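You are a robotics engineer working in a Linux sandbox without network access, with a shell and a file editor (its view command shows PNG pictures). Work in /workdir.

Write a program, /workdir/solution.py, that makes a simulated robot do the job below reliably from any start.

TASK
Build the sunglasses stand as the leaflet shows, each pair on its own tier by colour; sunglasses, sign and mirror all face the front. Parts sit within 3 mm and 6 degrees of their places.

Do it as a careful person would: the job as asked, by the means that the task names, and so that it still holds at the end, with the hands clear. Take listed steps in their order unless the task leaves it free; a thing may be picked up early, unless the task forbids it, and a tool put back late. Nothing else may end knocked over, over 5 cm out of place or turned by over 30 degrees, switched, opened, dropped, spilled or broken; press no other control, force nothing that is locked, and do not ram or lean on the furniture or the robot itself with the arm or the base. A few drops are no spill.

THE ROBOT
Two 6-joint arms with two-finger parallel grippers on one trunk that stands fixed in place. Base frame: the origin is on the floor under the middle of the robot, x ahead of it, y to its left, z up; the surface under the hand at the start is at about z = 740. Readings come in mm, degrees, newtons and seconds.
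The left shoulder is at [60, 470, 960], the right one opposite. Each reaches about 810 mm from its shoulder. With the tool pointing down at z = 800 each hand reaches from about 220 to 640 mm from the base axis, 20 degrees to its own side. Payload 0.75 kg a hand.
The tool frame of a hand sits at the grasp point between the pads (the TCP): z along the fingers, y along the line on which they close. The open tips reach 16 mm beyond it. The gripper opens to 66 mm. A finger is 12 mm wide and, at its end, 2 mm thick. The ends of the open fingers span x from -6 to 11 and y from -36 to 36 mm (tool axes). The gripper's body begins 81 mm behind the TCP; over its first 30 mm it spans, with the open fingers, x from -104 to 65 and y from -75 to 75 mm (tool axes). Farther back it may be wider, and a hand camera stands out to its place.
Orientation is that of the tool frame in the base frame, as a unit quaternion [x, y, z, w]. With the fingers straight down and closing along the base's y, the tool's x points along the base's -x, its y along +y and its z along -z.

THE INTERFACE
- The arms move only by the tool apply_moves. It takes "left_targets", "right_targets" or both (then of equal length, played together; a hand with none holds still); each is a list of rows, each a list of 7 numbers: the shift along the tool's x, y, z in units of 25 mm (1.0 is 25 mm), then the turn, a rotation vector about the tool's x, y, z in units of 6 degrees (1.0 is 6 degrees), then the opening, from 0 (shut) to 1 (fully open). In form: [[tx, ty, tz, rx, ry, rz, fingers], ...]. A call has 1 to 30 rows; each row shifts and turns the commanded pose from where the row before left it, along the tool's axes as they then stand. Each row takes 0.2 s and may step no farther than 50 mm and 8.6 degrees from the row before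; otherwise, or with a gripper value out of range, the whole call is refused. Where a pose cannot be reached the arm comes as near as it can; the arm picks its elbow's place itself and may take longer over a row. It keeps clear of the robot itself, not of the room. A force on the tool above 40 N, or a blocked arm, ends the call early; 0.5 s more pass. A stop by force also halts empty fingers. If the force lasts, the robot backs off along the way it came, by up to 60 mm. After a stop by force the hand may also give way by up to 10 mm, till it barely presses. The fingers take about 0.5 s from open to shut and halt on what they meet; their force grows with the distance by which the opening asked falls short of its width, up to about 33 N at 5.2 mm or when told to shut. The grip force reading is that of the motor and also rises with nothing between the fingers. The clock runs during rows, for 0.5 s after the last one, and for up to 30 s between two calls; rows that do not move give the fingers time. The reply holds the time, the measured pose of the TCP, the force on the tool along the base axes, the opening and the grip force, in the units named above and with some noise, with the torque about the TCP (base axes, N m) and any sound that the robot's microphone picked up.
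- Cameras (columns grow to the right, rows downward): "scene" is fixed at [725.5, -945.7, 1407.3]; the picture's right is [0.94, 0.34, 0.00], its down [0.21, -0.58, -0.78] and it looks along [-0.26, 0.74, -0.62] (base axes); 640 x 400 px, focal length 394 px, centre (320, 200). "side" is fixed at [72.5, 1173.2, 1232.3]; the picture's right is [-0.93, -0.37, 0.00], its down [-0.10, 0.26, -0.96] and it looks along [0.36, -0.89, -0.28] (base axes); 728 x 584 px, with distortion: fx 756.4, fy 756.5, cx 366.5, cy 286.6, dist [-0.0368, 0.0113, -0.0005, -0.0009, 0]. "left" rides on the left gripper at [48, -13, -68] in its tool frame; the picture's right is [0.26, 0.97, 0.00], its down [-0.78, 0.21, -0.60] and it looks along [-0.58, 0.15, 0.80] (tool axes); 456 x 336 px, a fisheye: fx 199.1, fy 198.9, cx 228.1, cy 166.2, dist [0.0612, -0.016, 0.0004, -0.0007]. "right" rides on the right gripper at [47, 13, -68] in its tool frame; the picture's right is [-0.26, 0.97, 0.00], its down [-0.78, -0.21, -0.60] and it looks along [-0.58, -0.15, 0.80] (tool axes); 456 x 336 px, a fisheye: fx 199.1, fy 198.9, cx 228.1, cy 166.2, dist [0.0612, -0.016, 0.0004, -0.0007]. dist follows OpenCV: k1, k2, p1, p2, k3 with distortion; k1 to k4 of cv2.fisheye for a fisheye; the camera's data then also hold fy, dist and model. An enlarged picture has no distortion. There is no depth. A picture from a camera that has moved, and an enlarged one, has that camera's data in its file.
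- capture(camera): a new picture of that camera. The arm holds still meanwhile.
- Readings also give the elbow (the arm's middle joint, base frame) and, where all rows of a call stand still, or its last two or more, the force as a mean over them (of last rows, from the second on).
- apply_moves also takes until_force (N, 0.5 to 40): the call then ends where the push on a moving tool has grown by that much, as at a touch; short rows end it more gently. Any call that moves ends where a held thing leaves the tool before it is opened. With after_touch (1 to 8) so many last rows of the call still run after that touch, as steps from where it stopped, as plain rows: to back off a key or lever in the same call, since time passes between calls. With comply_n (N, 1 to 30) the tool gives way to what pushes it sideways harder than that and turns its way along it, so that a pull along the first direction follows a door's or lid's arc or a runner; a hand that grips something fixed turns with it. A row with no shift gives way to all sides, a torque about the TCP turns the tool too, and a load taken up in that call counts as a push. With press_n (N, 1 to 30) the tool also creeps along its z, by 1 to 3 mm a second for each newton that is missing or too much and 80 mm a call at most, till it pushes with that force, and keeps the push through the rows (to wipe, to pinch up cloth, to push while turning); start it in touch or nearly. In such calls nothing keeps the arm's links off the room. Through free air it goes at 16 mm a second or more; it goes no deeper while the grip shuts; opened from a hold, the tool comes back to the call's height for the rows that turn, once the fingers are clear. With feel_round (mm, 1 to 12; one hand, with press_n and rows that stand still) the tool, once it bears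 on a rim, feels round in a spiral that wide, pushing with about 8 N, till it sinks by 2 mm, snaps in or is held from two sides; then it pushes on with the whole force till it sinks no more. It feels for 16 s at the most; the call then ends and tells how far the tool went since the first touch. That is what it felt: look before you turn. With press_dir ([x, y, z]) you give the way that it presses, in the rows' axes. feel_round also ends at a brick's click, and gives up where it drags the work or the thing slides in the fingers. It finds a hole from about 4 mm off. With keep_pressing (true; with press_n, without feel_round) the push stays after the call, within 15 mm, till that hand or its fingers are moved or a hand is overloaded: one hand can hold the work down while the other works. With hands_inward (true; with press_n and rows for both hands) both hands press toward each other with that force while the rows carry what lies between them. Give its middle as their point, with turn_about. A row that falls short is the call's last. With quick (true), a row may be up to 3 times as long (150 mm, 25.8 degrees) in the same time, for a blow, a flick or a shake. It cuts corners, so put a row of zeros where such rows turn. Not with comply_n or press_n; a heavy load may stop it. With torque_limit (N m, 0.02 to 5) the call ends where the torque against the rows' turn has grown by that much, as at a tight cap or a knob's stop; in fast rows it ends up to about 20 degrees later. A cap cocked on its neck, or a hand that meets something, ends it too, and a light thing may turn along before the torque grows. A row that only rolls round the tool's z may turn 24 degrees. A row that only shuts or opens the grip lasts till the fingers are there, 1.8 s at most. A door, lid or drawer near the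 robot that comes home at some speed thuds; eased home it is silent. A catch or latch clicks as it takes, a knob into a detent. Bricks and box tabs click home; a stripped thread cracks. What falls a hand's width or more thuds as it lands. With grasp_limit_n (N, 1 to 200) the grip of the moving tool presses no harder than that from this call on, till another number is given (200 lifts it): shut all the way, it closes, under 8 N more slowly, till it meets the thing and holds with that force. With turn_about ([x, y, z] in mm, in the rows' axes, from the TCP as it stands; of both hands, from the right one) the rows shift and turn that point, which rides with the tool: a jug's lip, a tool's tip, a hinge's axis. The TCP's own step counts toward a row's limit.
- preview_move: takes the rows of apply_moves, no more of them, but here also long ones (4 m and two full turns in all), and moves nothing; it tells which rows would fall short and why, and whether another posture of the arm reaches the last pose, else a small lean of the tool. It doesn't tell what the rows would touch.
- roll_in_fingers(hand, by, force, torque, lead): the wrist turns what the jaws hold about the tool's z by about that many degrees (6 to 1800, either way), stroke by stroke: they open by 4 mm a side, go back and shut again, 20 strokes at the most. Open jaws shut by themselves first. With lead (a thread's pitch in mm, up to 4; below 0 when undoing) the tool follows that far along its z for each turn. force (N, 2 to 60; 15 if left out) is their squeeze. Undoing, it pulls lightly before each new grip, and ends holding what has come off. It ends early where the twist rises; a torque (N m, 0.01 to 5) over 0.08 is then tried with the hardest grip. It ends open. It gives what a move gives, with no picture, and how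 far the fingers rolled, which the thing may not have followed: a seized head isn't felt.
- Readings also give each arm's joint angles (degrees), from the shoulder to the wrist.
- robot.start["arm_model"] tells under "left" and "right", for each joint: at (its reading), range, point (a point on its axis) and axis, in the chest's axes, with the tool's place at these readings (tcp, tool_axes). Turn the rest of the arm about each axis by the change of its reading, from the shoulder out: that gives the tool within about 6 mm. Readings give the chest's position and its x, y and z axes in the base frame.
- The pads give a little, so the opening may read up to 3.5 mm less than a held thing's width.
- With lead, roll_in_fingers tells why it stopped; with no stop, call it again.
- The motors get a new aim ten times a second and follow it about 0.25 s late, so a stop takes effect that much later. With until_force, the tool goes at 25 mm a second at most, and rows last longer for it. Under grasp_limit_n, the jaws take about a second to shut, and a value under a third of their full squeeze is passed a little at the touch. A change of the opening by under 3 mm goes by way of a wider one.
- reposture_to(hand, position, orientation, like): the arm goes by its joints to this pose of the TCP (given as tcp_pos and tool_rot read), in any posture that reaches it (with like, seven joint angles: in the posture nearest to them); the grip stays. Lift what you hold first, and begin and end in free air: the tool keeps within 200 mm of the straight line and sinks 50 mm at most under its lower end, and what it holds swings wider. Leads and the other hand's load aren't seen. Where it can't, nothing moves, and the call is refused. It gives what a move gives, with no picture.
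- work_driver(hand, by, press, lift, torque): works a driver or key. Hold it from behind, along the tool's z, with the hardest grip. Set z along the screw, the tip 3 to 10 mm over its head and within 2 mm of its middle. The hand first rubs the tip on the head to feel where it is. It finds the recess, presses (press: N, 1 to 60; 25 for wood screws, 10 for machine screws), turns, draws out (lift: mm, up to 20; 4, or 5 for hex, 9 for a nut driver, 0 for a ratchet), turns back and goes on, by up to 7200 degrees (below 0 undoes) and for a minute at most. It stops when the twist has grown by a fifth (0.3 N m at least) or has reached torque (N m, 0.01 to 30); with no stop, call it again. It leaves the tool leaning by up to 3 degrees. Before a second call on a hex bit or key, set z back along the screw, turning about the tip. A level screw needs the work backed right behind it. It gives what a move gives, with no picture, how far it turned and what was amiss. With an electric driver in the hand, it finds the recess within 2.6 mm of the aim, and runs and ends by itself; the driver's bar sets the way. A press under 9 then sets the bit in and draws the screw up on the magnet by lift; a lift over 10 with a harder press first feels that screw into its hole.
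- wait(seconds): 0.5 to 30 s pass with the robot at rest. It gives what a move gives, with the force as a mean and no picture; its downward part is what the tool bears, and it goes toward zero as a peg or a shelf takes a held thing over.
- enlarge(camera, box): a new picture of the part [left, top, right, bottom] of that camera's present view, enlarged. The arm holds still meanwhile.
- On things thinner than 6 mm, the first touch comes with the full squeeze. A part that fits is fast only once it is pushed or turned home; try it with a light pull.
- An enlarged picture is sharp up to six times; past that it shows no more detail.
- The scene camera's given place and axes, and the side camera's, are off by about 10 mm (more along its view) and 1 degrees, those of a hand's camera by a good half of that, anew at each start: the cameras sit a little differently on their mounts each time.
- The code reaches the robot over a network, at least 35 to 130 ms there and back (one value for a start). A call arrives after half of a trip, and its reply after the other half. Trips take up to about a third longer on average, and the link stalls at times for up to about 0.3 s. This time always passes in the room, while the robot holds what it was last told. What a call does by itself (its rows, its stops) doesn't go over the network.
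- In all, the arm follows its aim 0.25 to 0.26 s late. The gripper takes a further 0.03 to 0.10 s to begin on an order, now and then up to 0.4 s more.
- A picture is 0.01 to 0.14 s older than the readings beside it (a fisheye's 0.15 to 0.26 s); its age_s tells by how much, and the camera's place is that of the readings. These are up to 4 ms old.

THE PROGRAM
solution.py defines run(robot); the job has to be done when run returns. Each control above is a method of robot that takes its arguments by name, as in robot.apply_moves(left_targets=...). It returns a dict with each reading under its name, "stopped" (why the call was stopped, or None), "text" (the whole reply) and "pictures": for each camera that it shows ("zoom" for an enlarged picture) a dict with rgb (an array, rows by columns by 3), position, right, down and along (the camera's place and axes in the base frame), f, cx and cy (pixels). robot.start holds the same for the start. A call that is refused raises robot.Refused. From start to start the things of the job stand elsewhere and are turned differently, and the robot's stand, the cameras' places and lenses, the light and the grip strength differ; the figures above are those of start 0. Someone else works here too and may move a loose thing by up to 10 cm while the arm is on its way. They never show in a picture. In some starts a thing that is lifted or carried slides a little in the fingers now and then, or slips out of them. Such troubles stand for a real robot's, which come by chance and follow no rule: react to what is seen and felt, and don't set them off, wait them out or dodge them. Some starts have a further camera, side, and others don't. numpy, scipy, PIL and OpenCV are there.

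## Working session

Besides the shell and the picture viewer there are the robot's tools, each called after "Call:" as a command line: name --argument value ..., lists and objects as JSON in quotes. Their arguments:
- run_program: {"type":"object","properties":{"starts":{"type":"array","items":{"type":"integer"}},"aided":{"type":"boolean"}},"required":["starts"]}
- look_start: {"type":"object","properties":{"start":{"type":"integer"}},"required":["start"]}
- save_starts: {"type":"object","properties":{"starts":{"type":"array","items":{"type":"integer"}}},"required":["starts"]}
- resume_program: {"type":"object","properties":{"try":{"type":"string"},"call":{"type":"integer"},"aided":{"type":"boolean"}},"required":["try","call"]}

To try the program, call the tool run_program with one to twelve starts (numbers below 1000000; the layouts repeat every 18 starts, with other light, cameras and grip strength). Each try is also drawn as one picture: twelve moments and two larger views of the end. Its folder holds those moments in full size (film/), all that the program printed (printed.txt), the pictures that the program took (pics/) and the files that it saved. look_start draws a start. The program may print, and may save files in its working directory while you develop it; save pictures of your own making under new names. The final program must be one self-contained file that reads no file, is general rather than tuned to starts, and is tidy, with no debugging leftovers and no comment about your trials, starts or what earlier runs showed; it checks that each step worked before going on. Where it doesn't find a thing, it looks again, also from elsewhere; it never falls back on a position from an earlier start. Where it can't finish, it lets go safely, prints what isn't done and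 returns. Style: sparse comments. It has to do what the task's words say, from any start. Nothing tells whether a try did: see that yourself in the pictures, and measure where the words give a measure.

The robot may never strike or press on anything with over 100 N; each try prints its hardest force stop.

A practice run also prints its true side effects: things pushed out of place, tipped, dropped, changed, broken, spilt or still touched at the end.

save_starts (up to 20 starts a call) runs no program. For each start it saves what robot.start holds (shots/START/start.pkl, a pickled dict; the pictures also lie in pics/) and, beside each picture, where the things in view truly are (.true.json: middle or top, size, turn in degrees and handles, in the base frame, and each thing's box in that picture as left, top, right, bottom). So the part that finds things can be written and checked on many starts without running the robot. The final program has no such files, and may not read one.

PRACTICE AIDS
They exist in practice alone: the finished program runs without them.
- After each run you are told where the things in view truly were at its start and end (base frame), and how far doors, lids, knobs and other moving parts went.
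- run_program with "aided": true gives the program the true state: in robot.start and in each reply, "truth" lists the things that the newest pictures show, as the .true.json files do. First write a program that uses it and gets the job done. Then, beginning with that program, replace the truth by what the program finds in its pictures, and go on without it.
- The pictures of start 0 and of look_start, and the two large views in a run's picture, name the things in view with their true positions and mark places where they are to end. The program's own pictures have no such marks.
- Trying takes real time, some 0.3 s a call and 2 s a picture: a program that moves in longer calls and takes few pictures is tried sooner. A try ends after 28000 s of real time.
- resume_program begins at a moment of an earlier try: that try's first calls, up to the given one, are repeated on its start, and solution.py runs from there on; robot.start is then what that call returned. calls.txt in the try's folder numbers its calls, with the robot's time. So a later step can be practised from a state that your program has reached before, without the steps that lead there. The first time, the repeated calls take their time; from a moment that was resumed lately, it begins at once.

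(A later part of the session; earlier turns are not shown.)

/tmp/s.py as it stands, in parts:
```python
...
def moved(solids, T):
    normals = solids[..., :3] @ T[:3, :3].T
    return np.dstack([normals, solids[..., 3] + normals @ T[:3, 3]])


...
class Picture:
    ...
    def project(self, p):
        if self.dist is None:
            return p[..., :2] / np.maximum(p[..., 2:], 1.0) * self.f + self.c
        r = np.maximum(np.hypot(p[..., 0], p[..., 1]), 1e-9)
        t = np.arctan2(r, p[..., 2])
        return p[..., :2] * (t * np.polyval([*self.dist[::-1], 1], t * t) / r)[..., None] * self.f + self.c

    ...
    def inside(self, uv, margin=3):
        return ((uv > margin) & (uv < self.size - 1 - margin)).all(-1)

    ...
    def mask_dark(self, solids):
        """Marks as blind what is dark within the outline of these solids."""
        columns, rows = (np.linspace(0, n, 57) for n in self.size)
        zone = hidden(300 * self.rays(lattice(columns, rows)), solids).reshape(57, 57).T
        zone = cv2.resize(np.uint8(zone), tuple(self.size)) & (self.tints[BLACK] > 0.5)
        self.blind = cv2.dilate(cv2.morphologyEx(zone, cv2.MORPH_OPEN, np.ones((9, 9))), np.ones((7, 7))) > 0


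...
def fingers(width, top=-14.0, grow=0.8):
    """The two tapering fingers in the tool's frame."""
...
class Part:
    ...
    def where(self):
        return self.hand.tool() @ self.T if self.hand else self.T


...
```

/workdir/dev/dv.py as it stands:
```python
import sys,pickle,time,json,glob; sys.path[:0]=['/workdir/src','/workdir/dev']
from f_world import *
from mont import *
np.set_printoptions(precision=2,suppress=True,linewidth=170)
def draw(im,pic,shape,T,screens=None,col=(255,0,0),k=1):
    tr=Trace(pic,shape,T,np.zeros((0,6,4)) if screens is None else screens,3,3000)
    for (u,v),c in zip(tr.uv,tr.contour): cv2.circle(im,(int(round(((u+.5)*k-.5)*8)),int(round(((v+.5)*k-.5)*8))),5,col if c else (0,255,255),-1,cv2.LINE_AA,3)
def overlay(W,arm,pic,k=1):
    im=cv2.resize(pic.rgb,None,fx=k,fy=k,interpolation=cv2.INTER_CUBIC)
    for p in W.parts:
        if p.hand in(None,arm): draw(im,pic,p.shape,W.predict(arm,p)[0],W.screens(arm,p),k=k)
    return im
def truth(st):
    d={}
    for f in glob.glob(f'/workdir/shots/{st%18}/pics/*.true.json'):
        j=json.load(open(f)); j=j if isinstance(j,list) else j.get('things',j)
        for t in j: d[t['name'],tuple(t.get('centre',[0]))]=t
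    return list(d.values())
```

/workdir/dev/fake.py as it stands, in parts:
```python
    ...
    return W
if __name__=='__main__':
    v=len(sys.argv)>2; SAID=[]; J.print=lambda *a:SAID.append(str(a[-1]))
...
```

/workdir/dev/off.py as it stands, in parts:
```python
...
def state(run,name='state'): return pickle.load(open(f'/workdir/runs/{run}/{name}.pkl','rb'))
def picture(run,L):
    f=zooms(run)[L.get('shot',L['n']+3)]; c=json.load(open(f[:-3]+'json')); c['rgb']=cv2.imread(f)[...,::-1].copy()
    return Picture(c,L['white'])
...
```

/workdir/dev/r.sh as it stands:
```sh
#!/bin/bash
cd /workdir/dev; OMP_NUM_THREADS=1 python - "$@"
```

View /workdir/v/m.jpg

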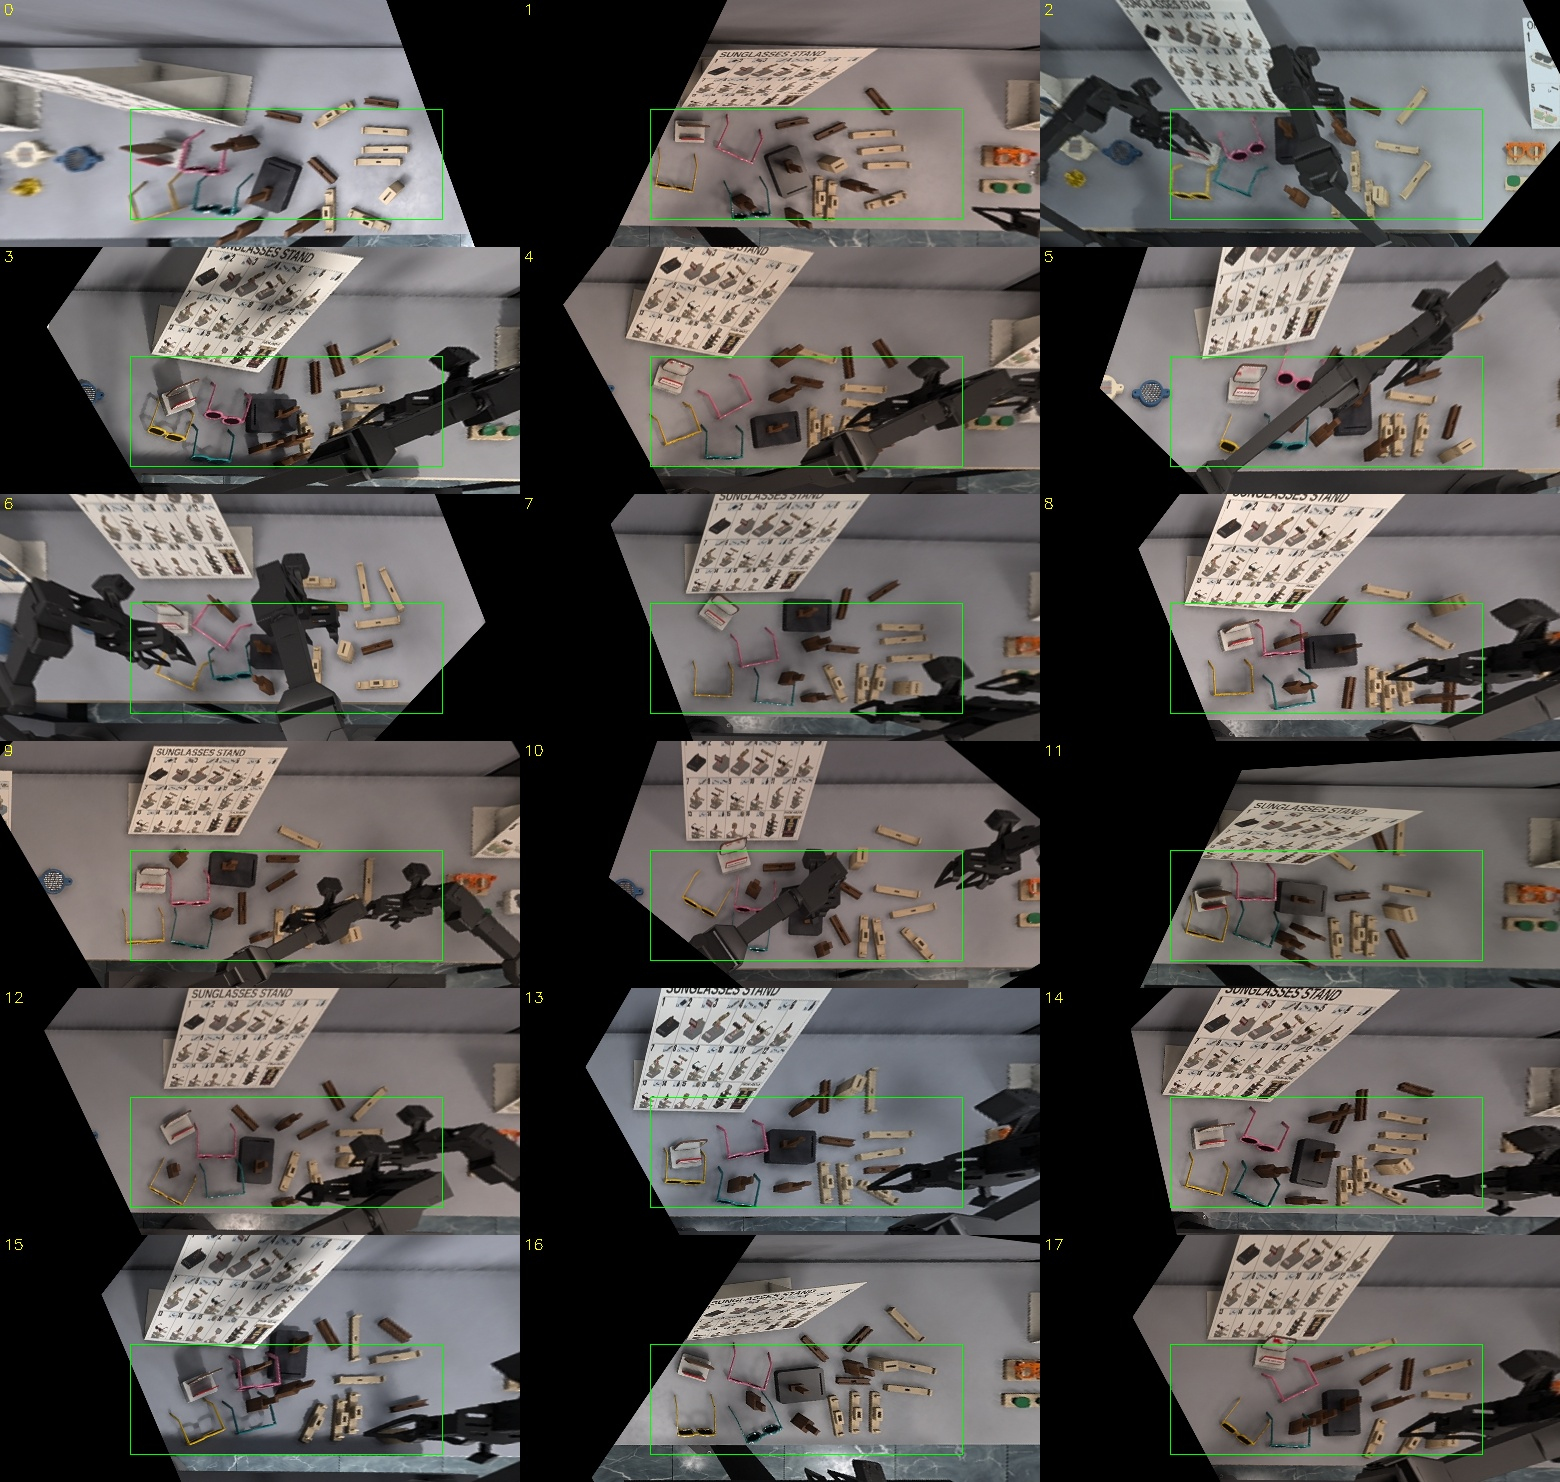

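```bash
cd /workdir; cat dev/off.py; sed -n 1,65p src/dbg.py; sed -n 1,70p src/d_vision.py
```

```text
import os; os.environ['OMP_NUM_THREADS']=os.environ['OPENBLAS_NUM_THREADS']='1'
from dv import *
import h_cell as h_job, dbg
class Stub:
    class Refused(Exception): pass
    def __init__(s,st): s.start=pickle.load(open(f'/workdir/shots/{st%18}/start.pkl','rb'))
def zooms(run): return sorted(glob.glob(f'/workdir/runs/{run}/pics/*_zoom.png'),key=lambda f:int(os.path.basename(f).split('_')[0]))
def state(run,name='state'): return pickle.load(open(f'/workdir/runs/{run}/{name}.pkl','rb'))
def picture(run,L):
    f=zooms(run)[L.get('shot',L['n']+3)]; c=json.load(open(f[:-3]+'json')); c['rgb']=cv2.imread(f)[...,::-1].copy()
    return Picture(c,L['white'])
def replay(run,n,S=None,cls=None):
    S=S or state(run); L=[l for l in S['looks'] if l['n']==n][0]
    W=(cls or h_job.Cell)(Stub(int(run.split('start')[-1]))); arm=[a for a in W.arms if a.name==L['arm']][0]
    arm.mount=L['eye']; arm.q=arm.ik(L['C']@inv(L['eye'])); arm.width=L['width']; W.cov*=.1**2
    for k,T,h,b,_ in L['parts']:
        p=W.add(k,T,on_table(1,.5)); p.built=b
        if h: W.put(p,inv(arm.tool())@T,np.array([1,1,1,1,1,1.]),arm); arm.held=p
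    pic=picture(run,L); pic.mask_dark(moved(fingers(arm.width,-60,3).screen,inv(arm.eye())))
    return W,arm,pic
import pickle, time, os, numpy as np, cv2
ON = os.path.basename(os.path.dirname(os.getcwd())) == 'runs'
N = [0]; SHOT = [0]; MOVES = []; LOOKS = []; T0 = time.time()
def log(*a):
    if ON:
        with open('log.txt', 'a') as f: print('%4d' % (time.time() - T0), *a, file=f)
    else: print(*a)
np.set_printoptions(precision=1, suppress=True, linewidth=170)
def overlay(W, arm, pic, parts, name):
    import d_vision as D
    im = pic.rgb.copy()
    for p, col in parts:
        tr = D.Trace(pic, p.shape, W.predict(arm, p)[0], W.screens(arm, p), 3, 400)
        for u, v in tr.uv: cv2.circle(im, (int(round(u * 8)), int(round(v * 8))), 4, col, -1, cv2.LINE_AA, 3)
    os.makedirs('o', exist_ok=True); cv2.imwrite('o/%s.jpg' % name, im[..., ::-1], [cv2.IMWRITE_JPEG_QUALITY, 90])
def short(k): return k.replace(' sunglasses', '').replace('temple bar', 'tbar').replace('grooved bar', 'gbar')
def looked(W, arm, pic, fits):
    JOB[0] = W
    if not ON: return
    N[0] += 1
    log('L%d' % N[0], arm.name[0], ' '.join('%s%s[%.2f %.2f %.2f n%d s%.1f]' % ('' if f.good else '!', short(p.kind), f.score, f.weakest, f.fill, f.n, f.strain) for p, f in fits.items()))
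    overlay(W, arm, pic, [(p, (0, 255, 0) if f.good else (255, 0, 0)) for p, f in fits.items()], '%03d' % N[0])
    LOOKS.append(dict(n=N[0], shot=SHOT[0] - 1, arm=arm.name, f=pic.f, c=pic.c, white=pic.white, C=arm.camera(), eye=arm.eye(), width=arm.width, q=arm.q, parts=[(p.kind, p.where(), bool(p.hand), p.built, (fits[p].score, fits[p].n) if p in fits else (0, 0)) for p in W.parts]))
def found(W, arm, pic, parts):
    if not ON: return
    log('  found', ' '.join('%s%s %.2f' % (short(p.kind), p.T[:2, 3].round(), p.score) for p in parts))
    log('  tried', ' '.join('%s%s[%.2f %.2f %.2f]' % (short(k), T[:2, 3].round(), f.score, f.weakest, f.fill) for f, k, T in W.tried if f.score > .25))
    if parts: overlay(W, arm, pic, [(p, (0, 255, 255) if p in parts else (0, 255, 0)) for p in W.parts if p.hand in (None, arm)], '%03d' % N[0])
def moved(arm, start, sent, path):
    MOVES.append(dict(arm=arm.name, start=start, sent=sent, path=np.array(path), cmd=arm.command, q=arm.q, force=arm.force, tau=arm.weight(arm.q), look=N[0]))
def save(W, name='state'):
    if not ON: return
    pickle.dump(dict(parts=[(p.kind, p.T, p.built) for p in W.parts], cal=[a.cal for a in W.arms], moves=MOVES, looks=LOOKS), open(name + '.pkl', 'wb'))

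CALLS = [0]; LIMIT = [2400]; JOB = [None]
class Counted:
    def __init__(s, r): s.r = r; s.start = r.start; s.Refused = r.Refused
    def __getattr__(s, n):
        f = getattr(s.r, n)
        def g(**k):
            if time.time() - T0 > LIMIT[0]: save(JOB[0]); raise SystemExit('time limit')
            CALLS[0] += 1; out = f(**k)
            if out.get('stopped') or k.get('press_n'): log('  REPLY', out['stopped'], '|', ' '.join(l for l in out['text'].split('\n') if not l.startswith(('left_', 'right_', 'chest', 'time')))[:330])
            return out
        return g
def checkpoint(job, label=''):
    if not ON: return
    robot = job.arms[0].robot; shapes = [p.shape for p in job.parts]
    mis = job.mishaps; job.mishaps = None
    for a in job.arms: a.robot = None
    for p in job.parts: p.shape = None
    os.makedirs('ck', exist_ok=True); pickle.dump(job, open('ck/%d.pkl' % CALLS[0], 'wb'))
    job.mishaps = mis
    for a in job.arms: a.robot = robot
    for p, s in zip(job.parts, shapes): p.shape = s
    log('CHECKPOINT', CALLS[0], label)
def restore(robot, run, call):
    import c_parts
    job = pickle.load(open('/workdir/runs/%s/ck/%d.pkl' % (run, call), 'rb')); CALLS[0] = call
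    for a in job.arms: a.robot = Counted(robot) if robot else None
    job.mishaps = (c_parts.Trouble, ValueError) + ((robot.Refused,) if robot else ())
    for p in job.parts: p.shape = c_parts.SHAPES[p.kind]
    return job
def trace():
    import traceback; return traceback.format_exc()
from b_shape import *  #D

# ---------------------------------------------------------------- pictures

class Picture:
    """A picture with its lens and its maps of colour, balanced on the grey table."""

    def __init__(self, shot, white=None):
        self.rgb = shot["rgb"]
        self.size = np.array(self.rgb.shape[1::-1])
        self.f, self.c = np.array([shot["f"], shot.get("fy", shot["f"])]), np.array([shot["cx"], shot["cy"]]) - 0.5
        self.dist = shot["dist"] if shot.get("model") == "fisheye" else None
        smooth = cv2.GaussianBlur(self.rgb.astype(np.float32), (0, 0), 0.7)
        log = np.log(smooth + 12)
        light, a, b = log.mean(2), log[..., 0] - log[..., 1], log[..., 1] - log[..., 2]
        if white is None:
            grey = (np.hypot(a, b) < 0.2) & (light > 4.4) & (light < 5.5)
            white = [float(np.median(v[grey])) for v in (light, a, b)] if grey.any() else [5.0, 0.0, 0.0]
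        self.white = white
        light, a, b = light - white[0], a - white[1], b - white[2]
        R, G, B = np.moveaxis(smooth * np.exp([-white[1], 0, white[2]]).astype(np.float32), 2, 0)
        self.colour = np.dstack([(R + G + B) / 3, 2.0 * (R - G), 1.6 * (G - B)])
        warm = ramp(a + b, 0.13, 0.26) * ramp(b, 0.0, 0.08) * ramp(b - a, 0.65, 0.4)
        reddish, plain = a / (abs(b) + 0.02), ramp(np.hypot(a, b), 0.22, 0.12)
        paper = cv2.morphologyEx(light, cv2.MORPH_CLOSE, np.ones((7, 7)))
        ink = (ramp(paper - light, 0.15, 0.3) * ramp(paper, -0.3, -0.1) * plain).astype(np.float32)
        inked = cv2.blur(ink, (61, 61)) > 0.015
        page = cv2.morphologyEx(light, cv2.MORPH_CLOSE, np.ones((21, 21)))
        printed = inked * ramp(page - (np.percentile(page[inked], 80) if inked.any() else 0), -0.25, -0.12)
        walnut = warm * ramp(reddish, 0.7, 0.95)
        self.tints = np.array([
            warm * ramp(reddish, 1.05, 0.8),
            walnut,
            ramp(b - a, 0.35, 0.6) * ramp(b, 0.4, 0.6),
            ramp(a, -0.2, -0.45),
            ramp(a, 0.2, 0.35) * ramp(b, -0.05, -0.15) * ramp(a, 1.2, 0.9),
            ramp(a, 0.6, 0.9) * ramp(b, 0.25, 0.1),
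            printed,
            1 - printed,
            plain * ramp(light, -0.1, -0.45),
            plain * ramp(light, -0.6, -0.2),
            1 - walnut,
            np.ones_like(a)], np.float32)
        self.blind = np.zeros(a.shape, bool)

    def project(self, p):
        if self.dist is None:
            return p[..., :2] / np.maximum(p[..., 2:], 1.0) * self.f + self.c
        r = np.maximum(np.hypot(p[..., 0], p[..., 1]), 1e-9)
        t = np.arctan2(r, p[..., 2])
        return p[..., :2] * (t * np.polyval([*self.dist[::-1], 1], t * t) / r)[..., None] * self.f + self.c

    def rays(self, uv):
        return np.c_[(uv - self.c) / self.f, np.ones(len(uv))]

    def inside(self, uv, margin=3):
        return ((uv > margin) & (uv < self.size - 1 - margin)).all(-1)

    def shows(self, points, solids):
        uv = self.project(points)
        u, v = np.clip(np.rint(uv), 0, self.size - 1).astype(int).T
        return self.inside(uv) & (points[:, 2] > 15) & ~self.blind[v, u] & ~hidden(points, solids)

    def mask_dark(self, solids):
        """Marks as blind what is dark within the outline of these solids."""
        columns, rows = (np.linspace(0, n, 57) for n in self.size)
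        zone = hidden(300 * self.rays(lattice(columns, rows)), solids).reshape(57, 57).T
        zone = cv2.resize(np.uint8(zone), tuple(self.size)) & (self.tints[BLACK] > 0.5)
        self.blind = cv2.dilate(cv2.morphologyEx(zone, cv2.MORPH_OPEN, np.ones((9, 9))), np.ones((7, 7))) > 0
```

```bash
cd /workdir; cat > dev/mosaic.py <<'EOF'
from off import *
def mosaic(run,S=.3,nmax=14):
    St=state(run); xs=850-np.arange(int(700*S))/S; ys=800-np.arange(int(1700*S))/S
    P=np.stack(np.broadcast_arrays(xs[:,None],ys[None,:],740.),-1); im=np.zeros(P.shape,np.uint8); best=np.full(P.shape[:2],1e9)
    for L in St['looks'][:nmax]:
        pic=picture(run,L); pic.mask_dark(moved(fingers(L['width'],-60,8).screen,inv(L['eye'])))
        c=app(inv(L['C']),P.reshape(-1,3)); uv=pic.project(c); ok=pic.inside(uv)&(c[:,2]>0)
        u,v=np.clip(np.rint(uv),0,pic.size-1).astype(int).T; ok&=~pic.blind[v,u]
        d=np.where(ok,norm(c,axis=1),2e9).reshape(P.shape[:2]); m=d<best; best[m]=d[m]; im[m]=pic.rgb[v,u].reshape(P.shape)[m][...,::-1]
    f=lambda x,y:(int((800-y)*S),int((850-x)*S))
    cv2.rectangle(im,f(255,-700),f(680,560),(0,255,0),1); cv2.putText(im,run[-3:]+' L%d'%(int(run[-3:])%18),(3,14),0,.5,(0,255,255),1)
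    return im
if __name__=='__main__':
    ims=[mosaic(r) for r in sys.argv[1:]]; ims+=[ims[0]*0]*(-len(ims)%3)
    cv2.imwrite('/workdir/v/m.jpg',np.vstack([np.hstack(ims[i:i+3]) for i in range(0,len(ims),3)]))
EOF
cd dev; python mosaic.py 034_start{198,199,200,201,202,203} 031_start168 033_start187 031_start170 033_start189 033_start19{0,1,2} 033_start193 034_start19{4,5,6,7}
```

```text
(no output)
```

View /workdir/v/m.jpg

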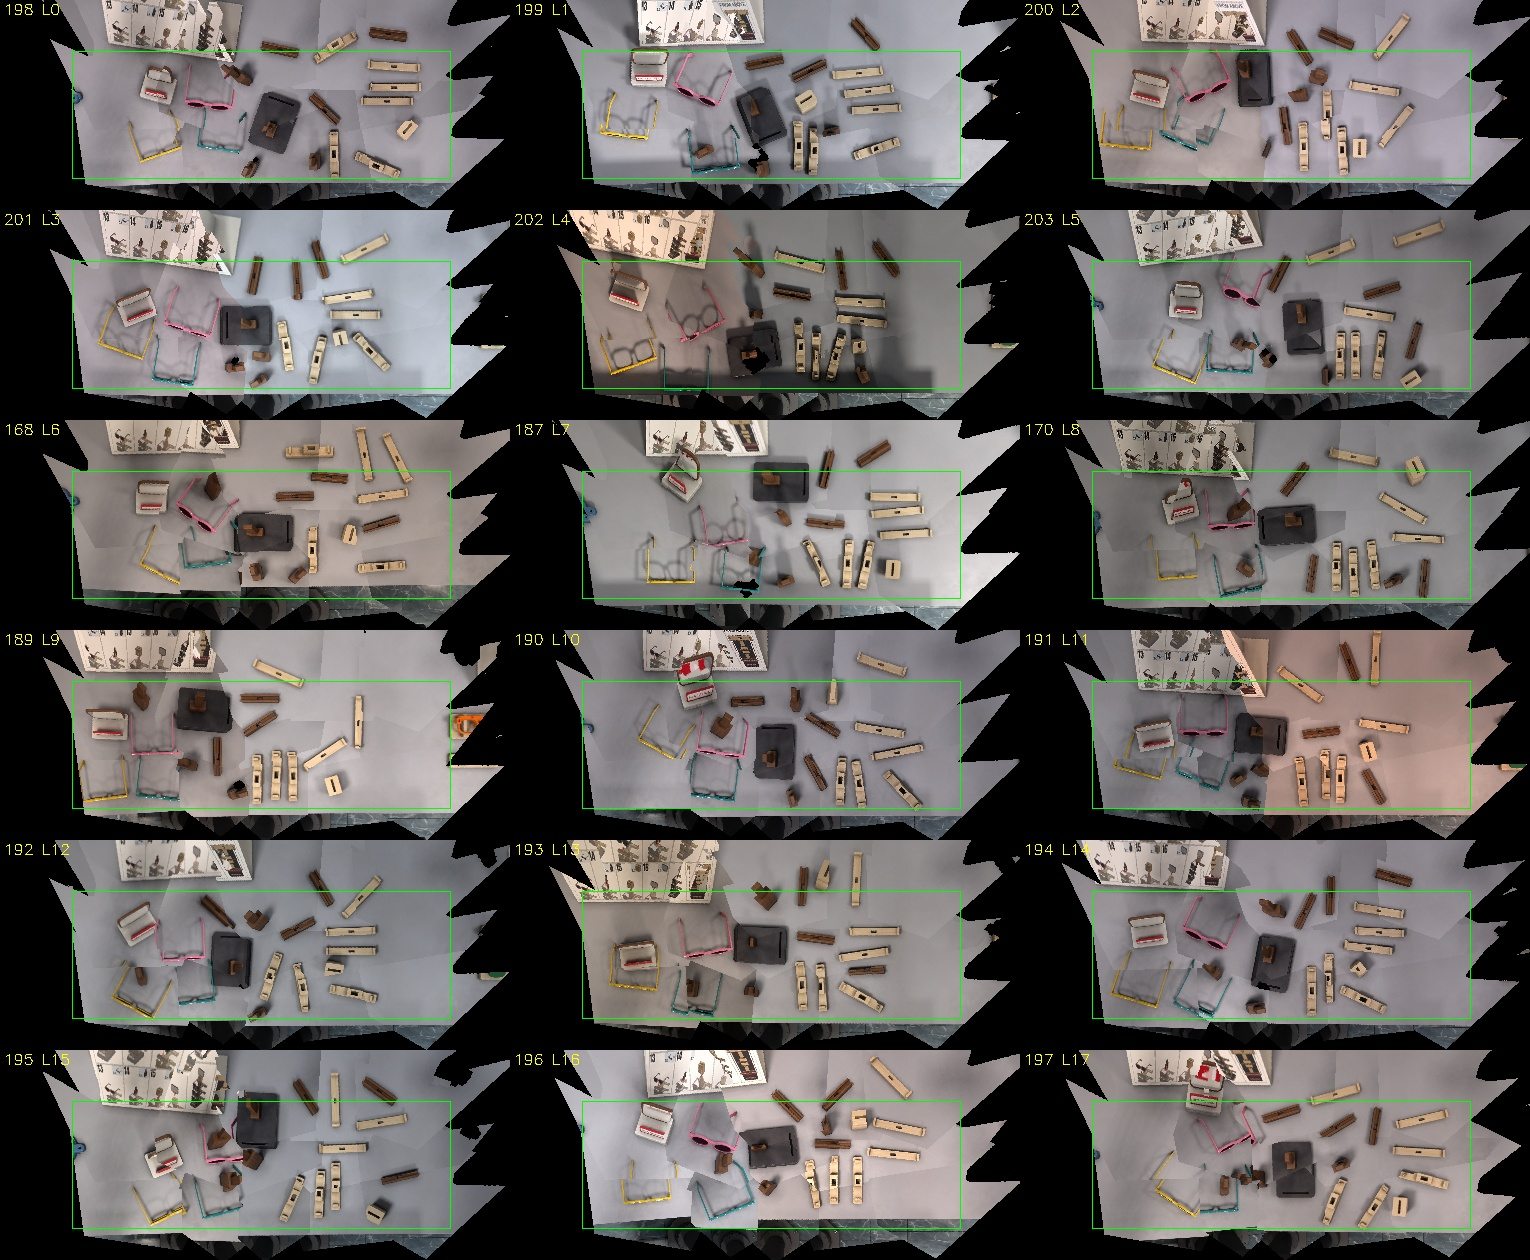

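```bash
cd /workdir; dev/r.sh <<'EOF'
from off import *
run='034_start195'; S=state(run)
ims=[]
for n in (26,28,29):
    L=[l for l in S['looks'] if l['n']==n][0]
    pic=picture(run,L); g=(255*(pic.rgb/255.)**.6).astype(np.uint8)
    ims.append(cv2.resize(g[...,::-1],None,fx=1.15,fy=1.15,interpolation=cv2.INTER_CUBIC))
    print(n,L['width'],(L['C']@inv(L['eye']))[:3].round(2), [p[1][:3].round(2) for p in L['parts'] if p[0].startswith('pink')])
cv2.imwrite('/workdir/v/m.jpg',np.hstack(ims))
for m in S['moves']:
    if m['look'] in (28,29): print(m['look'],m['arm'],m['q'],m['force'])
EOF
grep -n "" runs/034_start195/calls.txt | sed -n '95,112p' | cut -c1-200
```

```text
26 20.1 [[  0.1   -0.99   0.02 484.99]
 [ -0.98  -0.1   -0.16  70.86]
 [  0.16  -0.    -0.99 788.21]] [array([[  0.11,   0.99,   0.  , 484.82],
       [ -0.99,   0.11,  -0.  ,  66.14],
       [ -0.  ,  -0.  ,   1.  , 739.99]])]
28 4.9 [[  0.93   0.33   0.15 619.32]
 [  0.33  -0.94   0.06 489.4 ]
 [  0.16  -0.    -0.99 819.16]] [array([[  0.94,  -0.33,  -0.01, 624.5 ],
       [  0.33,   0.94,   0.  , 491.03],
       [  0.  ,  -0.01,   1.  , 777.95]])]
29 20.1 [[  0.93   0.32   0.14 617.55]
 [  0.32  -0.95   0.06 488.37]
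 [  0.16  -0.01  -0.99 834.68]] [array([[  0.95,  -0.33,   0.  , 624.07],
       [  0.33,   0.95,   0.  , 490.57],
       [  0.  ,   0.  ,   1.  , 740.  ]])]
28 left [  0.72  47.07  69.55   2.9   53.57 157.43] [ 2.1 -0.7  4. ]
28 left [  0.43  47.8   69.51   3.35  53.08 157.13] [1.1 0.  2.1]
28 left [  0.51  43.06  67.85   2.74  59.75 158.03] [ 0.6  0.1 -3.9]
29 left [-55.72  49.6   60.92  19.99  36.26 143.52] [-1.6  0.5  2.5]
95:95 156.1 s apply_moves
96:96 156.1 s enlarge
97:97 157.2 s apply_moves
98:98 158.2 s apply_moves
99:99 159.1 s apply_moves
100:100 160.3 s apply_moves
101:101 162.0 s apply_moves
102:102 162.1 s enlarge
103:103 169.6 s apply_moves
104:104 173.4 s apply_moves
105:105 173.5 s enlarge
106:106 175.7 s apply_moves
107:107 176.7 s apply_moves
108:108 177.8 s apply_moves
109:109 179.9 s apply_moves
110:110 180.0 s enlarge
111:111 184.5 s apply_moves
112:112 190.7 s apply_moves
```

View /workdir/v/m.jpg

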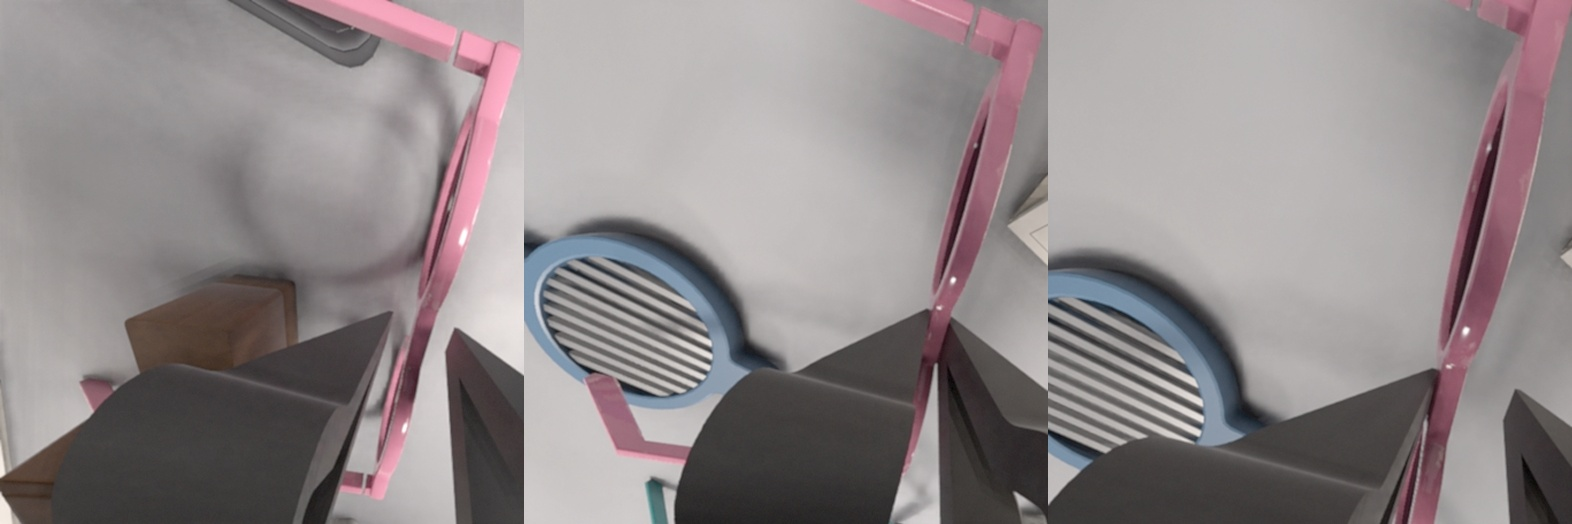

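```bash
cd /workdir; grep -a -v -e '  found' -e '  tried' runs/034_start199/log.txt | sed -n '/CHECKPOINT.*mirror/,$p' | grep -a -v "carry   " | cut -c1-170 | head -90
```

```text
 830 CHECKPOINT 602 mirror
 830 GRASP mirror left 65 [628.1 344.  758.1] tilt 45.0 skew 0 at [ 0.  0. 50.]
 833 L154 l mirror[0.71 0.50 0.95 n73 s0.7] holder[0.61 0.49 0.95 n59 s0.4]
 835 L155 l mirror[0.61 0.50 0.93 n83 s0.3] holder[0.56 0.49 0.88 n66 s0.3]
 836   at grip [-0.3 -0.4 -1.2]
 837   at grip [-0.3  0.  -0.5]
 837   width 4.9 6.2
 839   wider mirror [ 0.5 -3.  -0.9 -2.7  0.2 -0. ] 0.57 61
 839 L156 l mirror[0.72 0.50 0.95 n65 s2.0] holder[0.46 0.45 0.93 n43 s1.2]
 839   held [-0.2  0.6  1.2 -2.   0.1 -2.1]
 843 L157 l mirror[0.72 0.50 0.88 n54 s0.5] cap[0.73 0.53 0.97 n98 s0.6] !post[0.00 0.00 0.00 n0 s0.0] pink[0.50 0.45 0.59 n284 s1.0] !gbar[0.40 0.30 0.83 n25 s0.5] !beam
 846 L158 l mirror[0.76 0.50 0.86 n58 s0.2] !cap[0.00 0.00 0.00 n0 s0.0] !post[0.00 0.00 0.00 n0 s0.0] pink[0.52 0.44 0.59 n283 s0.6] !beam[0.00 0.00 0.00 n0 s0.0] tbar[0
 847 CHECKPOINT 618 enter
 851   carry T [ 1.1 -0.2  1.4  0.2 -0.1 -0.2] [ 1.7 -1.2  3.1]
 856   carry T [ 1.  -2.8  1.7 -0.5  0.   0.1] [ 4.  -5.   0.9]
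 865   carry T [ 1.5  0.7  2.6  0.  -0.2  0.1] [ 4.8 -5.7  2.1]
 868   carry T [ 1.7  1.4  2.9 -0.1 -0.4  0. ] [ 5.5 -6.5  2.5]
 875   carry T [ 1.5  2.1  6.2  0.2 -0.8  0.4] [-4.4  6.9 -1.3]
 875   try 0 False [0. 0.] [0. 0.]
 879 L159 l mirror[0.76 0.50 0.89 n62 s0.2] !cap[0.00 0.00 0.00 n0 s0.0] !post[0.00 0.00 0.00 n0 s0.0] pink[0.51 0.45 0.62 n290 s0.2] !beam[0.00 0.00 0.00 n0 s0.0] tbar[0
 879 CHECKPOINT 628 enter
 884   carry T [ 0.2 -0.6  1.2  0.2  0.2 -0.1] [ 7.5 -7.6  2.8]
 887   carry T [ 1.3 -2.2  2.  -0.6 -0.3  0.1] [ 4.3 -3.6  1.1]
 900   carry T [ 1.1  0.2  2.3 -0.3 -0.3 -0. ] [ 5.8 -7.6  3. ]
 904   carry T [ 1.3  0.3  2.6 -0.2 -0.3  0.5] [ 5.5 -7.7  2.5]
 913   carry T [ 1.8  0.5  6.1 -0.1 -1.2  0.1] [-3.9  5.8  1.7]
 913   try 1 False [0. 0.] [0. 0.]
 918 L160 l mirror[0.77 0.50 0.87 n55 s0.1] !cap[0.00 0.00 0.00 n0 s0.0] !post[0.00 0.00 0.00 n0 s0.0] pink[0.51 0.44 0.57 n284 s0.3] !beam[0.00 0.00 0.00 n0 s0.0] tbar[0
 918 CHECKPOINT 638 enter
 925   carry T [ 2.  -0.7  0.9 -0.3 -0.4  0. ] [-1.8  0.8  0.1]
 930   carry T [ 0.6 -1.2  2.3 -0.6 -0.2  0. ] [ 3.1 -3.8  0.9]
 944   carry T [ 0.8  1.9  2.4 -0.2 -0.3  0.2] [ 5.3 -5.7  1.3]
 950   carry T [ 1.1  2.6  2.6 -0.4 -0.5  0.3] [ 5.2 -6.8  2.5]
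 960   carry T [ 1.5  2.9  5.9 -0.2 -1.   0.4] [-3.9  6.2 -0.8]
 960   try 2 False [0. 0.] [0. 0.]
 966 L161 l mirror[0.79 0.50 0.90 n57 s0.1] !cap[0.00 0.00 0.00 n0 s0.0] !post[0.00 0.00 0.00 n0 s0.0] pink[0.52 0.47 0.61 n293 s0.2] !beam[0.00 0.00 0.00 n0 s0.0] tbar[0
 966 CHECKPOINT 648 enter
 975   carry T [ 0.6 -0.9  0.9 -0.2 -0.  -0.1] [ 7.5 -7.3  2.8]
 980   carry T [ 1.8 -2.9  1.8 -0.4 -0.4  0. ] [ 7.2 -7.5  2.5]
 993   carry T [ 1.4 -1.   2.2  0.  -0.3 -0.2] [ 3.9 -5.   0.5]
 998   carry T [ 2.3  0.   2.4 -0.2 -0.7 -0.1] [ 5.  -7.5  3.1]
1005   carry T [ 1.   0.6  5.8  0.1 -1.   0.3] [-3.5  5.7 -0.5]
1005   try 3 False [-0.3 -1. ] [-0.3 -1. ]
1010 L162 l mirror[0.76 0.50 0.92 n52 s0.2] cap[0.73 0.54 0.97 n103 s0.4] !post[0.00 0.00 0.00 n0 s0.0] pink[0.50 0.47 0.55 n286 s0.6] gbar[0.51 0.44 0.83 n30 s0.1] !beam
1014 L163 l mirror[0.76 0.50 0.89 n59 s0.1] !cap[0.00 0.00 0.00 n0 s0.0] !post[0.00 0.00 0.00 n0 s0.0] pink[0.51 0.46 0.56 n291 s0.8] !beam[0.00 0.00 0.00 n0 s0.0] tbar[0
1014 CHECKPOINT 662 enter
1020   carry T [ 1.   0.4  1.2  0.1 -0.4 -0. ] [ 0.4 -0.3  2.5]
1026   carry T [ 1.1 -2.   1.6 -0.5 -0.2  0.1] [ 6.2 -7.1  2.5]
1038   carry T [ 0.3  0.5  1.8  0.  -0.1  0.4] [ 6.1 -7.2  2.9]
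1043   carry T [ 0.5  1.   2.4  0.1 -0.5  0.3] [ 4.7 -6.2  4. ]
1051   carry T [ 0.7  1.   5.6  0.1 -0.7  0.1] [-3.6  7.2 -0.4]
1051   try 4 False [0.3 1.3] [0.3 1.3]
1056 L164 l mirror[0.76 0.50 0.85 n61 s0.1] !cap[0.00 0.00 0.00 n0 s0.0] !post[0.00 0.00 0.00 n0 s0.0] pink[0.51 0.48 0.55 n294 s0.1] !beam[0.00 0.00 0.00 n0 s0.0] tbar[0
1056 CHECKPOINT 673 enter
1061   carry T [ 1.2 -0.1  1.1  0.   0.  -0. ] [ 7.4 -8.   2.9]
1065   carry T [ 0.5 -0.5  2.1 -0.  -0.1 -0.2] [ 3.  -3.1  1.2]
1076   carry T [ 2.1  0.6  1.7 -0.1 -0.3  0.1] [ 3.8 -4.8  1.9]
1081   carry T [ 1.7  1.   2.4 -0.1 -0.6  0.2] [ 6.1 -6.4  1.8]
1090   carry T [ 1.4  0.6  5.4  0.1 -0.8 -0. ] [-3.5  6.7 -0.1]
1090   try 5 False [ 1.7 -0.7] [ 1.7 -0.7]
1095 L165 l mirror[0.77 0.50 0.87 n59 s0.0] !cap[0.00 0.00 0.00 n0 s0.0] !post[0.00 0.00 0.00 n0 s0.0] pink[0.50 0.45 0.56 n293 s0.2] !beam[0.00 0.00 0.00 n0 s0.0] tbar[0
1095 CHECKPOINT 683 enter
1101   carry T [ 1.7 -1.9  4.9  0.1 -0.2 -0.3] [ 5.6 -5.9  2.4]
1104   carry T [ 0.5 -0.3  2.1  0.2 -0.2 -0.4] [ 3.7 -3.9  0.4]
1116   carry T [ 1.   0.9  2.1 -0.1 -0.2  0.2] [ 4.9 -7.5  2.2]
1120   carry T [ 1.2  1.   2.4  0.  -0.4  0.1] [ 6.2 -6.4  1.8]
1129   carry T [ 1.7  1.5  5.6  0.2 -1.1 -0. ] [-1.6  2.7  1.1]
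1129   try 6 False [-1.7  0.3] [-1.7  0.3]
1135 L166 l mirror[0.76 0.50 0.92 n62 s0.1] !cap[0.00 0.00 0.00 n0 s0.0] !post[0.00 0.00 0.00 n0 s0.0] pink[0.51 0.46 0.59 n293 s0.2] !beam[0.00 0.00 0.00 n0 s0.0] tbar[0
1135 CHECKPOINT 693 enter
1143   carry T [ 0.6  0.1  0.8  0.1 -0.  -0.4] [ 7.2 -6.9  2.8]
1148   carry T [ 0.8 -3.   1.5 -0.3 -0.3 -0.3] [ 5.9 -7.2  2.4]
1159   carry T [ 1.7  0.4  1.9  0.1 -0.3 -0.1] [ 2.8 -4.6  0.2]
1163   carry T [ 1.8  1.1  2.1 -0.1 -0.3 -0.1] [ 6.3 -6.5  2.4]
1171   carry T [ 1.6  1.9  5.9  0.4 -1.1  0.2] [-3.1  6.1 -1.2]
1171   try 7 False [-0.3 -2. ] [-0.3 -2. ]
1175 L167 l mirror[0.72 0.50 0.88 n55 s0.1] cap[0.74 0.54 0.98 n107 s0.3] !post[0.00 0.00 0.00 n0 s0.0] pink[0.50 0.48 0.57 n290 s0.6] gbar[0.50 0.43 0.83 n31 s0.1] !beam
1178 L168 l mirror[0.77 0.50 0.88 n59 s0.1] !cap[0.00 0.00 0.00 n0 s0.0] !post[0.00 0.00 0.00 n0 s0.0] pink[0.50 0.44 0.56 n290 s0.8] !beam[0.00 0.00 0.00 n0 s0.0] tbar[0
1178 CHECKPOINT 707 enter
1185   carry T [-0.1 -1.   0.6 -0.1  0.3 -0.2] [ 7.7 -7.4  1.1]
1187   carry T [ 0.5 -1.   2.  -0.3 -0.3 -0.2] [ 3.3 -3.2  0.6]
1198   carry T [-0.1  0.1  2.3 -0.2  0.  -0.4] [ 6.9 -7.7  2.7]
1202   carry T [ 1.2  0.9  2.5 -0.1 -0.1  0.1] [ 6.5 -7.9  2.9]
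1210   carry T [ 1.4  1.6  5.8  0.1 -0.7  0.2] [-4.6  6.6 -0.9]
1210   try 8 False [1.3 1.3] [1.3 1.3]
1214 L169 l mirror[0.76 0.50 0.89 n58 s0.0] !cap[0.00 0.00 0.00 n0 s0.0] !post[0.00 0.00 0.00 n0 s0.0] pink[0.50 0.45 0.56 n291 s0.2] !beam[0.00 0.00 0.00 n0 s0.0] tbar[0
1214 CHECKPOINT 717 enter
1221   carry T [ 0.4 -1.1  3.9  0.1 -0.1 -0.2] [ 6.  -5.1  2.9]
1226   carry T [ 0.2 -1.3  2.1 -0.6 -0.2  0. ] [ 7.2 -6.7  2.5]
1239   carry T [ 1.1  1.5  2.4 -0.6 -0.1  0.1] [ 6.3 -6.   3.6]
```

```bash
cd /workdir; for s in 197 198 201 203; do echo == $s; grep -a -v -e '  found' -e '  tried' runs/034_start$s/log.txt | grep -a -B7 -A6 TROUBLE | cut -c1-190; done
```

```text
== 197
 725 L130 l pink[0.49 0.41 0.71 n376 s0.6] gbar[0.56 0.52 0.71 n86 s0.2] beam[0.48 0.48 0.97 n156 s0.5] post[0.50 0.49 0.85 n100 s0.4] teal[0.53 0.45 0.76 n269 s0.6] !gbar[0.00 0.00 0.00 n0 
 725   lay [ 0.4 -0.4  1.6 -0.2  0.2 -0. ] [0. 0.]
 725   try 0 True [0. 0.] [0. 0.]
 729 L131 l pink[0.53 0.49 0.88 n500 s0.4] gbar[0.67 0.51 0.71 n179 s0.5] beam[0.48 0.44 0.98 n149 s0.6] post[0.46 0.44 0.72 n100 s0.3] teal[0.62 0.56 0.90 n207 s0.3] !gbar[0.00 0.00 0.00 n0
 729   RESULT pink sunglasses True 0.53 0.49 [ 0.2 -0.2  0.5 -0.5  0.2  0.2]
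 730 CHECKPOINT 513 post
 731 GRASP post right 31 [383.3  61.7 739.9] tilt 27.0 skew 0 at [ 0.  0. 40.]
 734 TROUBLE no free way for the right arm 
 734 CHECKPOINT 514 post
 735 GRASP post right 31 [383.3  61.7 739.9] tilt 27.0 skew 0 at [ 0.  0. 40.]
 735 TROUBLE no free way for the right arm 
 736 CHECKPOINT 514 post
 737 GRASP post right 34 [383.3  61.7 739.9] tilt 36.0 skew 0 at [ 0.  0. 40.]
 742 L132 r post[0.66 0.51 0.96 n144 s0.4]
 745 L133 r post[0.62 0.56 0.95 n190 s0.8]
 745   at grip [0.  0.2 0.1]
 746   width 22.9 24
== 198
 252 CHECKPOINT 120 beam
 253 GRASP beam right 95 [ 301.6 -453.   740. ] tilt 9.0 skew 0 at [0.  0.  7.5]
 257 L34 r beam[0.55 0.38 0.99 n466 s1.0]
 259 L35 r beam[0.62 0.47 0.97 n337 s1.4]
 259   at grip [0.  0.9 0.4]
 260   width 26.6 28
 262 L36 r !beam[0.27 0.15 0.56 n101 s4.2] !beam[0.00 0.00 0.00 n0 s0.0]
 262 TROUBLE the beam does not show in the hand 
 262   REPLY stopped in row 1 (right hand): the held thing left the tool; the commanded pose is now the measured one | right joints allow a turn about the tool's z of: [220.0, -120.0] stoppe
 262 STOP stopped in row 1 (right hand): the held thing left the tool; the commanded pose is now the measured one []
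 262   forget beam [ 301.9 -452.6  785. ]
 265 L37 r beam[0.49 0.48 0.94 n500 s1.1] cap[0.71 0.51 0.96 n41 s0.7] !tbar[0.00 0.00 0.00 n0 s0.0] gbar[0.60 0.53 0.78 n57 s0.5] !tbar[0.00 0.00 0.00 n0 s0.0] !post[0.00 0.00 0.00 n0 s0.0]
 268 L38 r beam[0.54 0.38 0.93 n500 s0.0]
 271 L39 r beam[0.54 0.38 0.99 n500 s0.1]
== 201
 122 GRASP post right 84 [332.2  33.6 740. ] tilt 0.0 skew 0 at [ 0.  0. 40.]
 126 L18 r post[0.61 0.50 0.98 n201 s0.5]
 128 L19 r post[0.61 0.45 0.98 n209 s4.8] teal[0.50 0.43 0.62 n195 s2.4]
 129   at grip [0.3 0.7 0.7]
 129   width 23.1 24
 132   wider post False 0.24 142
 132 L20 r post[0.59 0.58 0.97 n155 s3.0] teal[0.74 0.63 0.78 n98 s3.8] !pink[0.00 0.00 0.00 n0 s0.0]
 132 TROUBLE the post has slid in the fingers 
 172 SITE [330.  28.] 179.9108661719932 455.33930054462473
 175 PARK post [ 485.6 -222.3] 10
 184 L21 r post[0.63 0.52 0.98 n143 s0.5] !beam[0.00 0.00 0.00 n0 s0.0]
 185   carry   [ 0.8 -0.4  1.1  0.2 -0.2 -0.2] [1.1 0.  2.5]
 185   carry T [ 0.9 -0.4  2.   0.2 -0.1 -0.2] [ 0.4 -1.2  6.6]
 187 L22 r post[0.52 0.41 0.98 n192 s1.0]
--
 724 L126 r gbar[0.56 0.52 0.95 n419 s1.7]
 726 L127 r gbar[0.54 0.48 0.96 n419 s1.8]
 727   at grip [-1.3  0.7 -1.8]
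 727   at grip [ 0.2  0.5 -0.4]
 728   width 23.0 24
 730   REPLY stopped in row 5 (right hand): the held thing left the tool; the commanded pose is now the measured one | right joints allow a turn about the tool's z of: [320.0, -30.0] stopped
 730 STOP stopped in row 5 (right hand): the held thing left the tool; the commanded pose is now the measured one []
 730 TROUBLE the right arm was stopped 
 730   forget grooved bar [630.6 -52.3 779.6]
 734 L128 r !leaflet[0.76 0.54 0.82 n24 s1.2]
 738 L129 r gbar[0.61 0.59 0.97 n400 s0.4]
 740 L130 r gbar[0.64 0.60 0.95 n500 s0.3]
 742 L131 r gbar[0.57 0.54 0.96 n432 s0.7]
 742 IDENTIFY grooved bar [ 9.5 22.8  8.9 21.1] 2 [0.55, 0.63, 0.57, 0.64] [ -0.   -0.    1.  737.7]
== 203
 451 GRASP temple bar right 137 [ 762.5 -524.9  740. ] tilt 45.0 skew 44 at [0.  0.  7.5]
 457 L81 r tbar[0.70 0.58 0.99 n345 s1.3]
 459 L82 r tbar[0.63 0.59 0.99 n384 s0.8]
 460   at grip [-1.   0.1 -0.2]
 461   width 22.9 24
 463   wider temple bar [18.  -0.8  1.9 -5.5  0.2  0.2] 0.35 296
 463 L83 r tbar[0.69 0.53 0.96 n248 s2.0]
 463 TROUBLE the temple bar has slid in the fingers 
 464 CHECKPOINT 335 temple bar
 465 PARK temple bar [ 614.3 -550.3] 36
 473 L84 r tbar[0.66 0.53 0.94 n295 s1.0]
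 474   carry   [-1.   0.1  0.1  0.2  0.6 -0.1] [-3.7  1.4  2.5]
 475   carry T [-0.1  0.1  0.3  0.1  0.2 -0.1] [-3.2  1.1  3.1]
 477 L85 r tbar[0.77 0.59 0.99 n334 s0.3]
```

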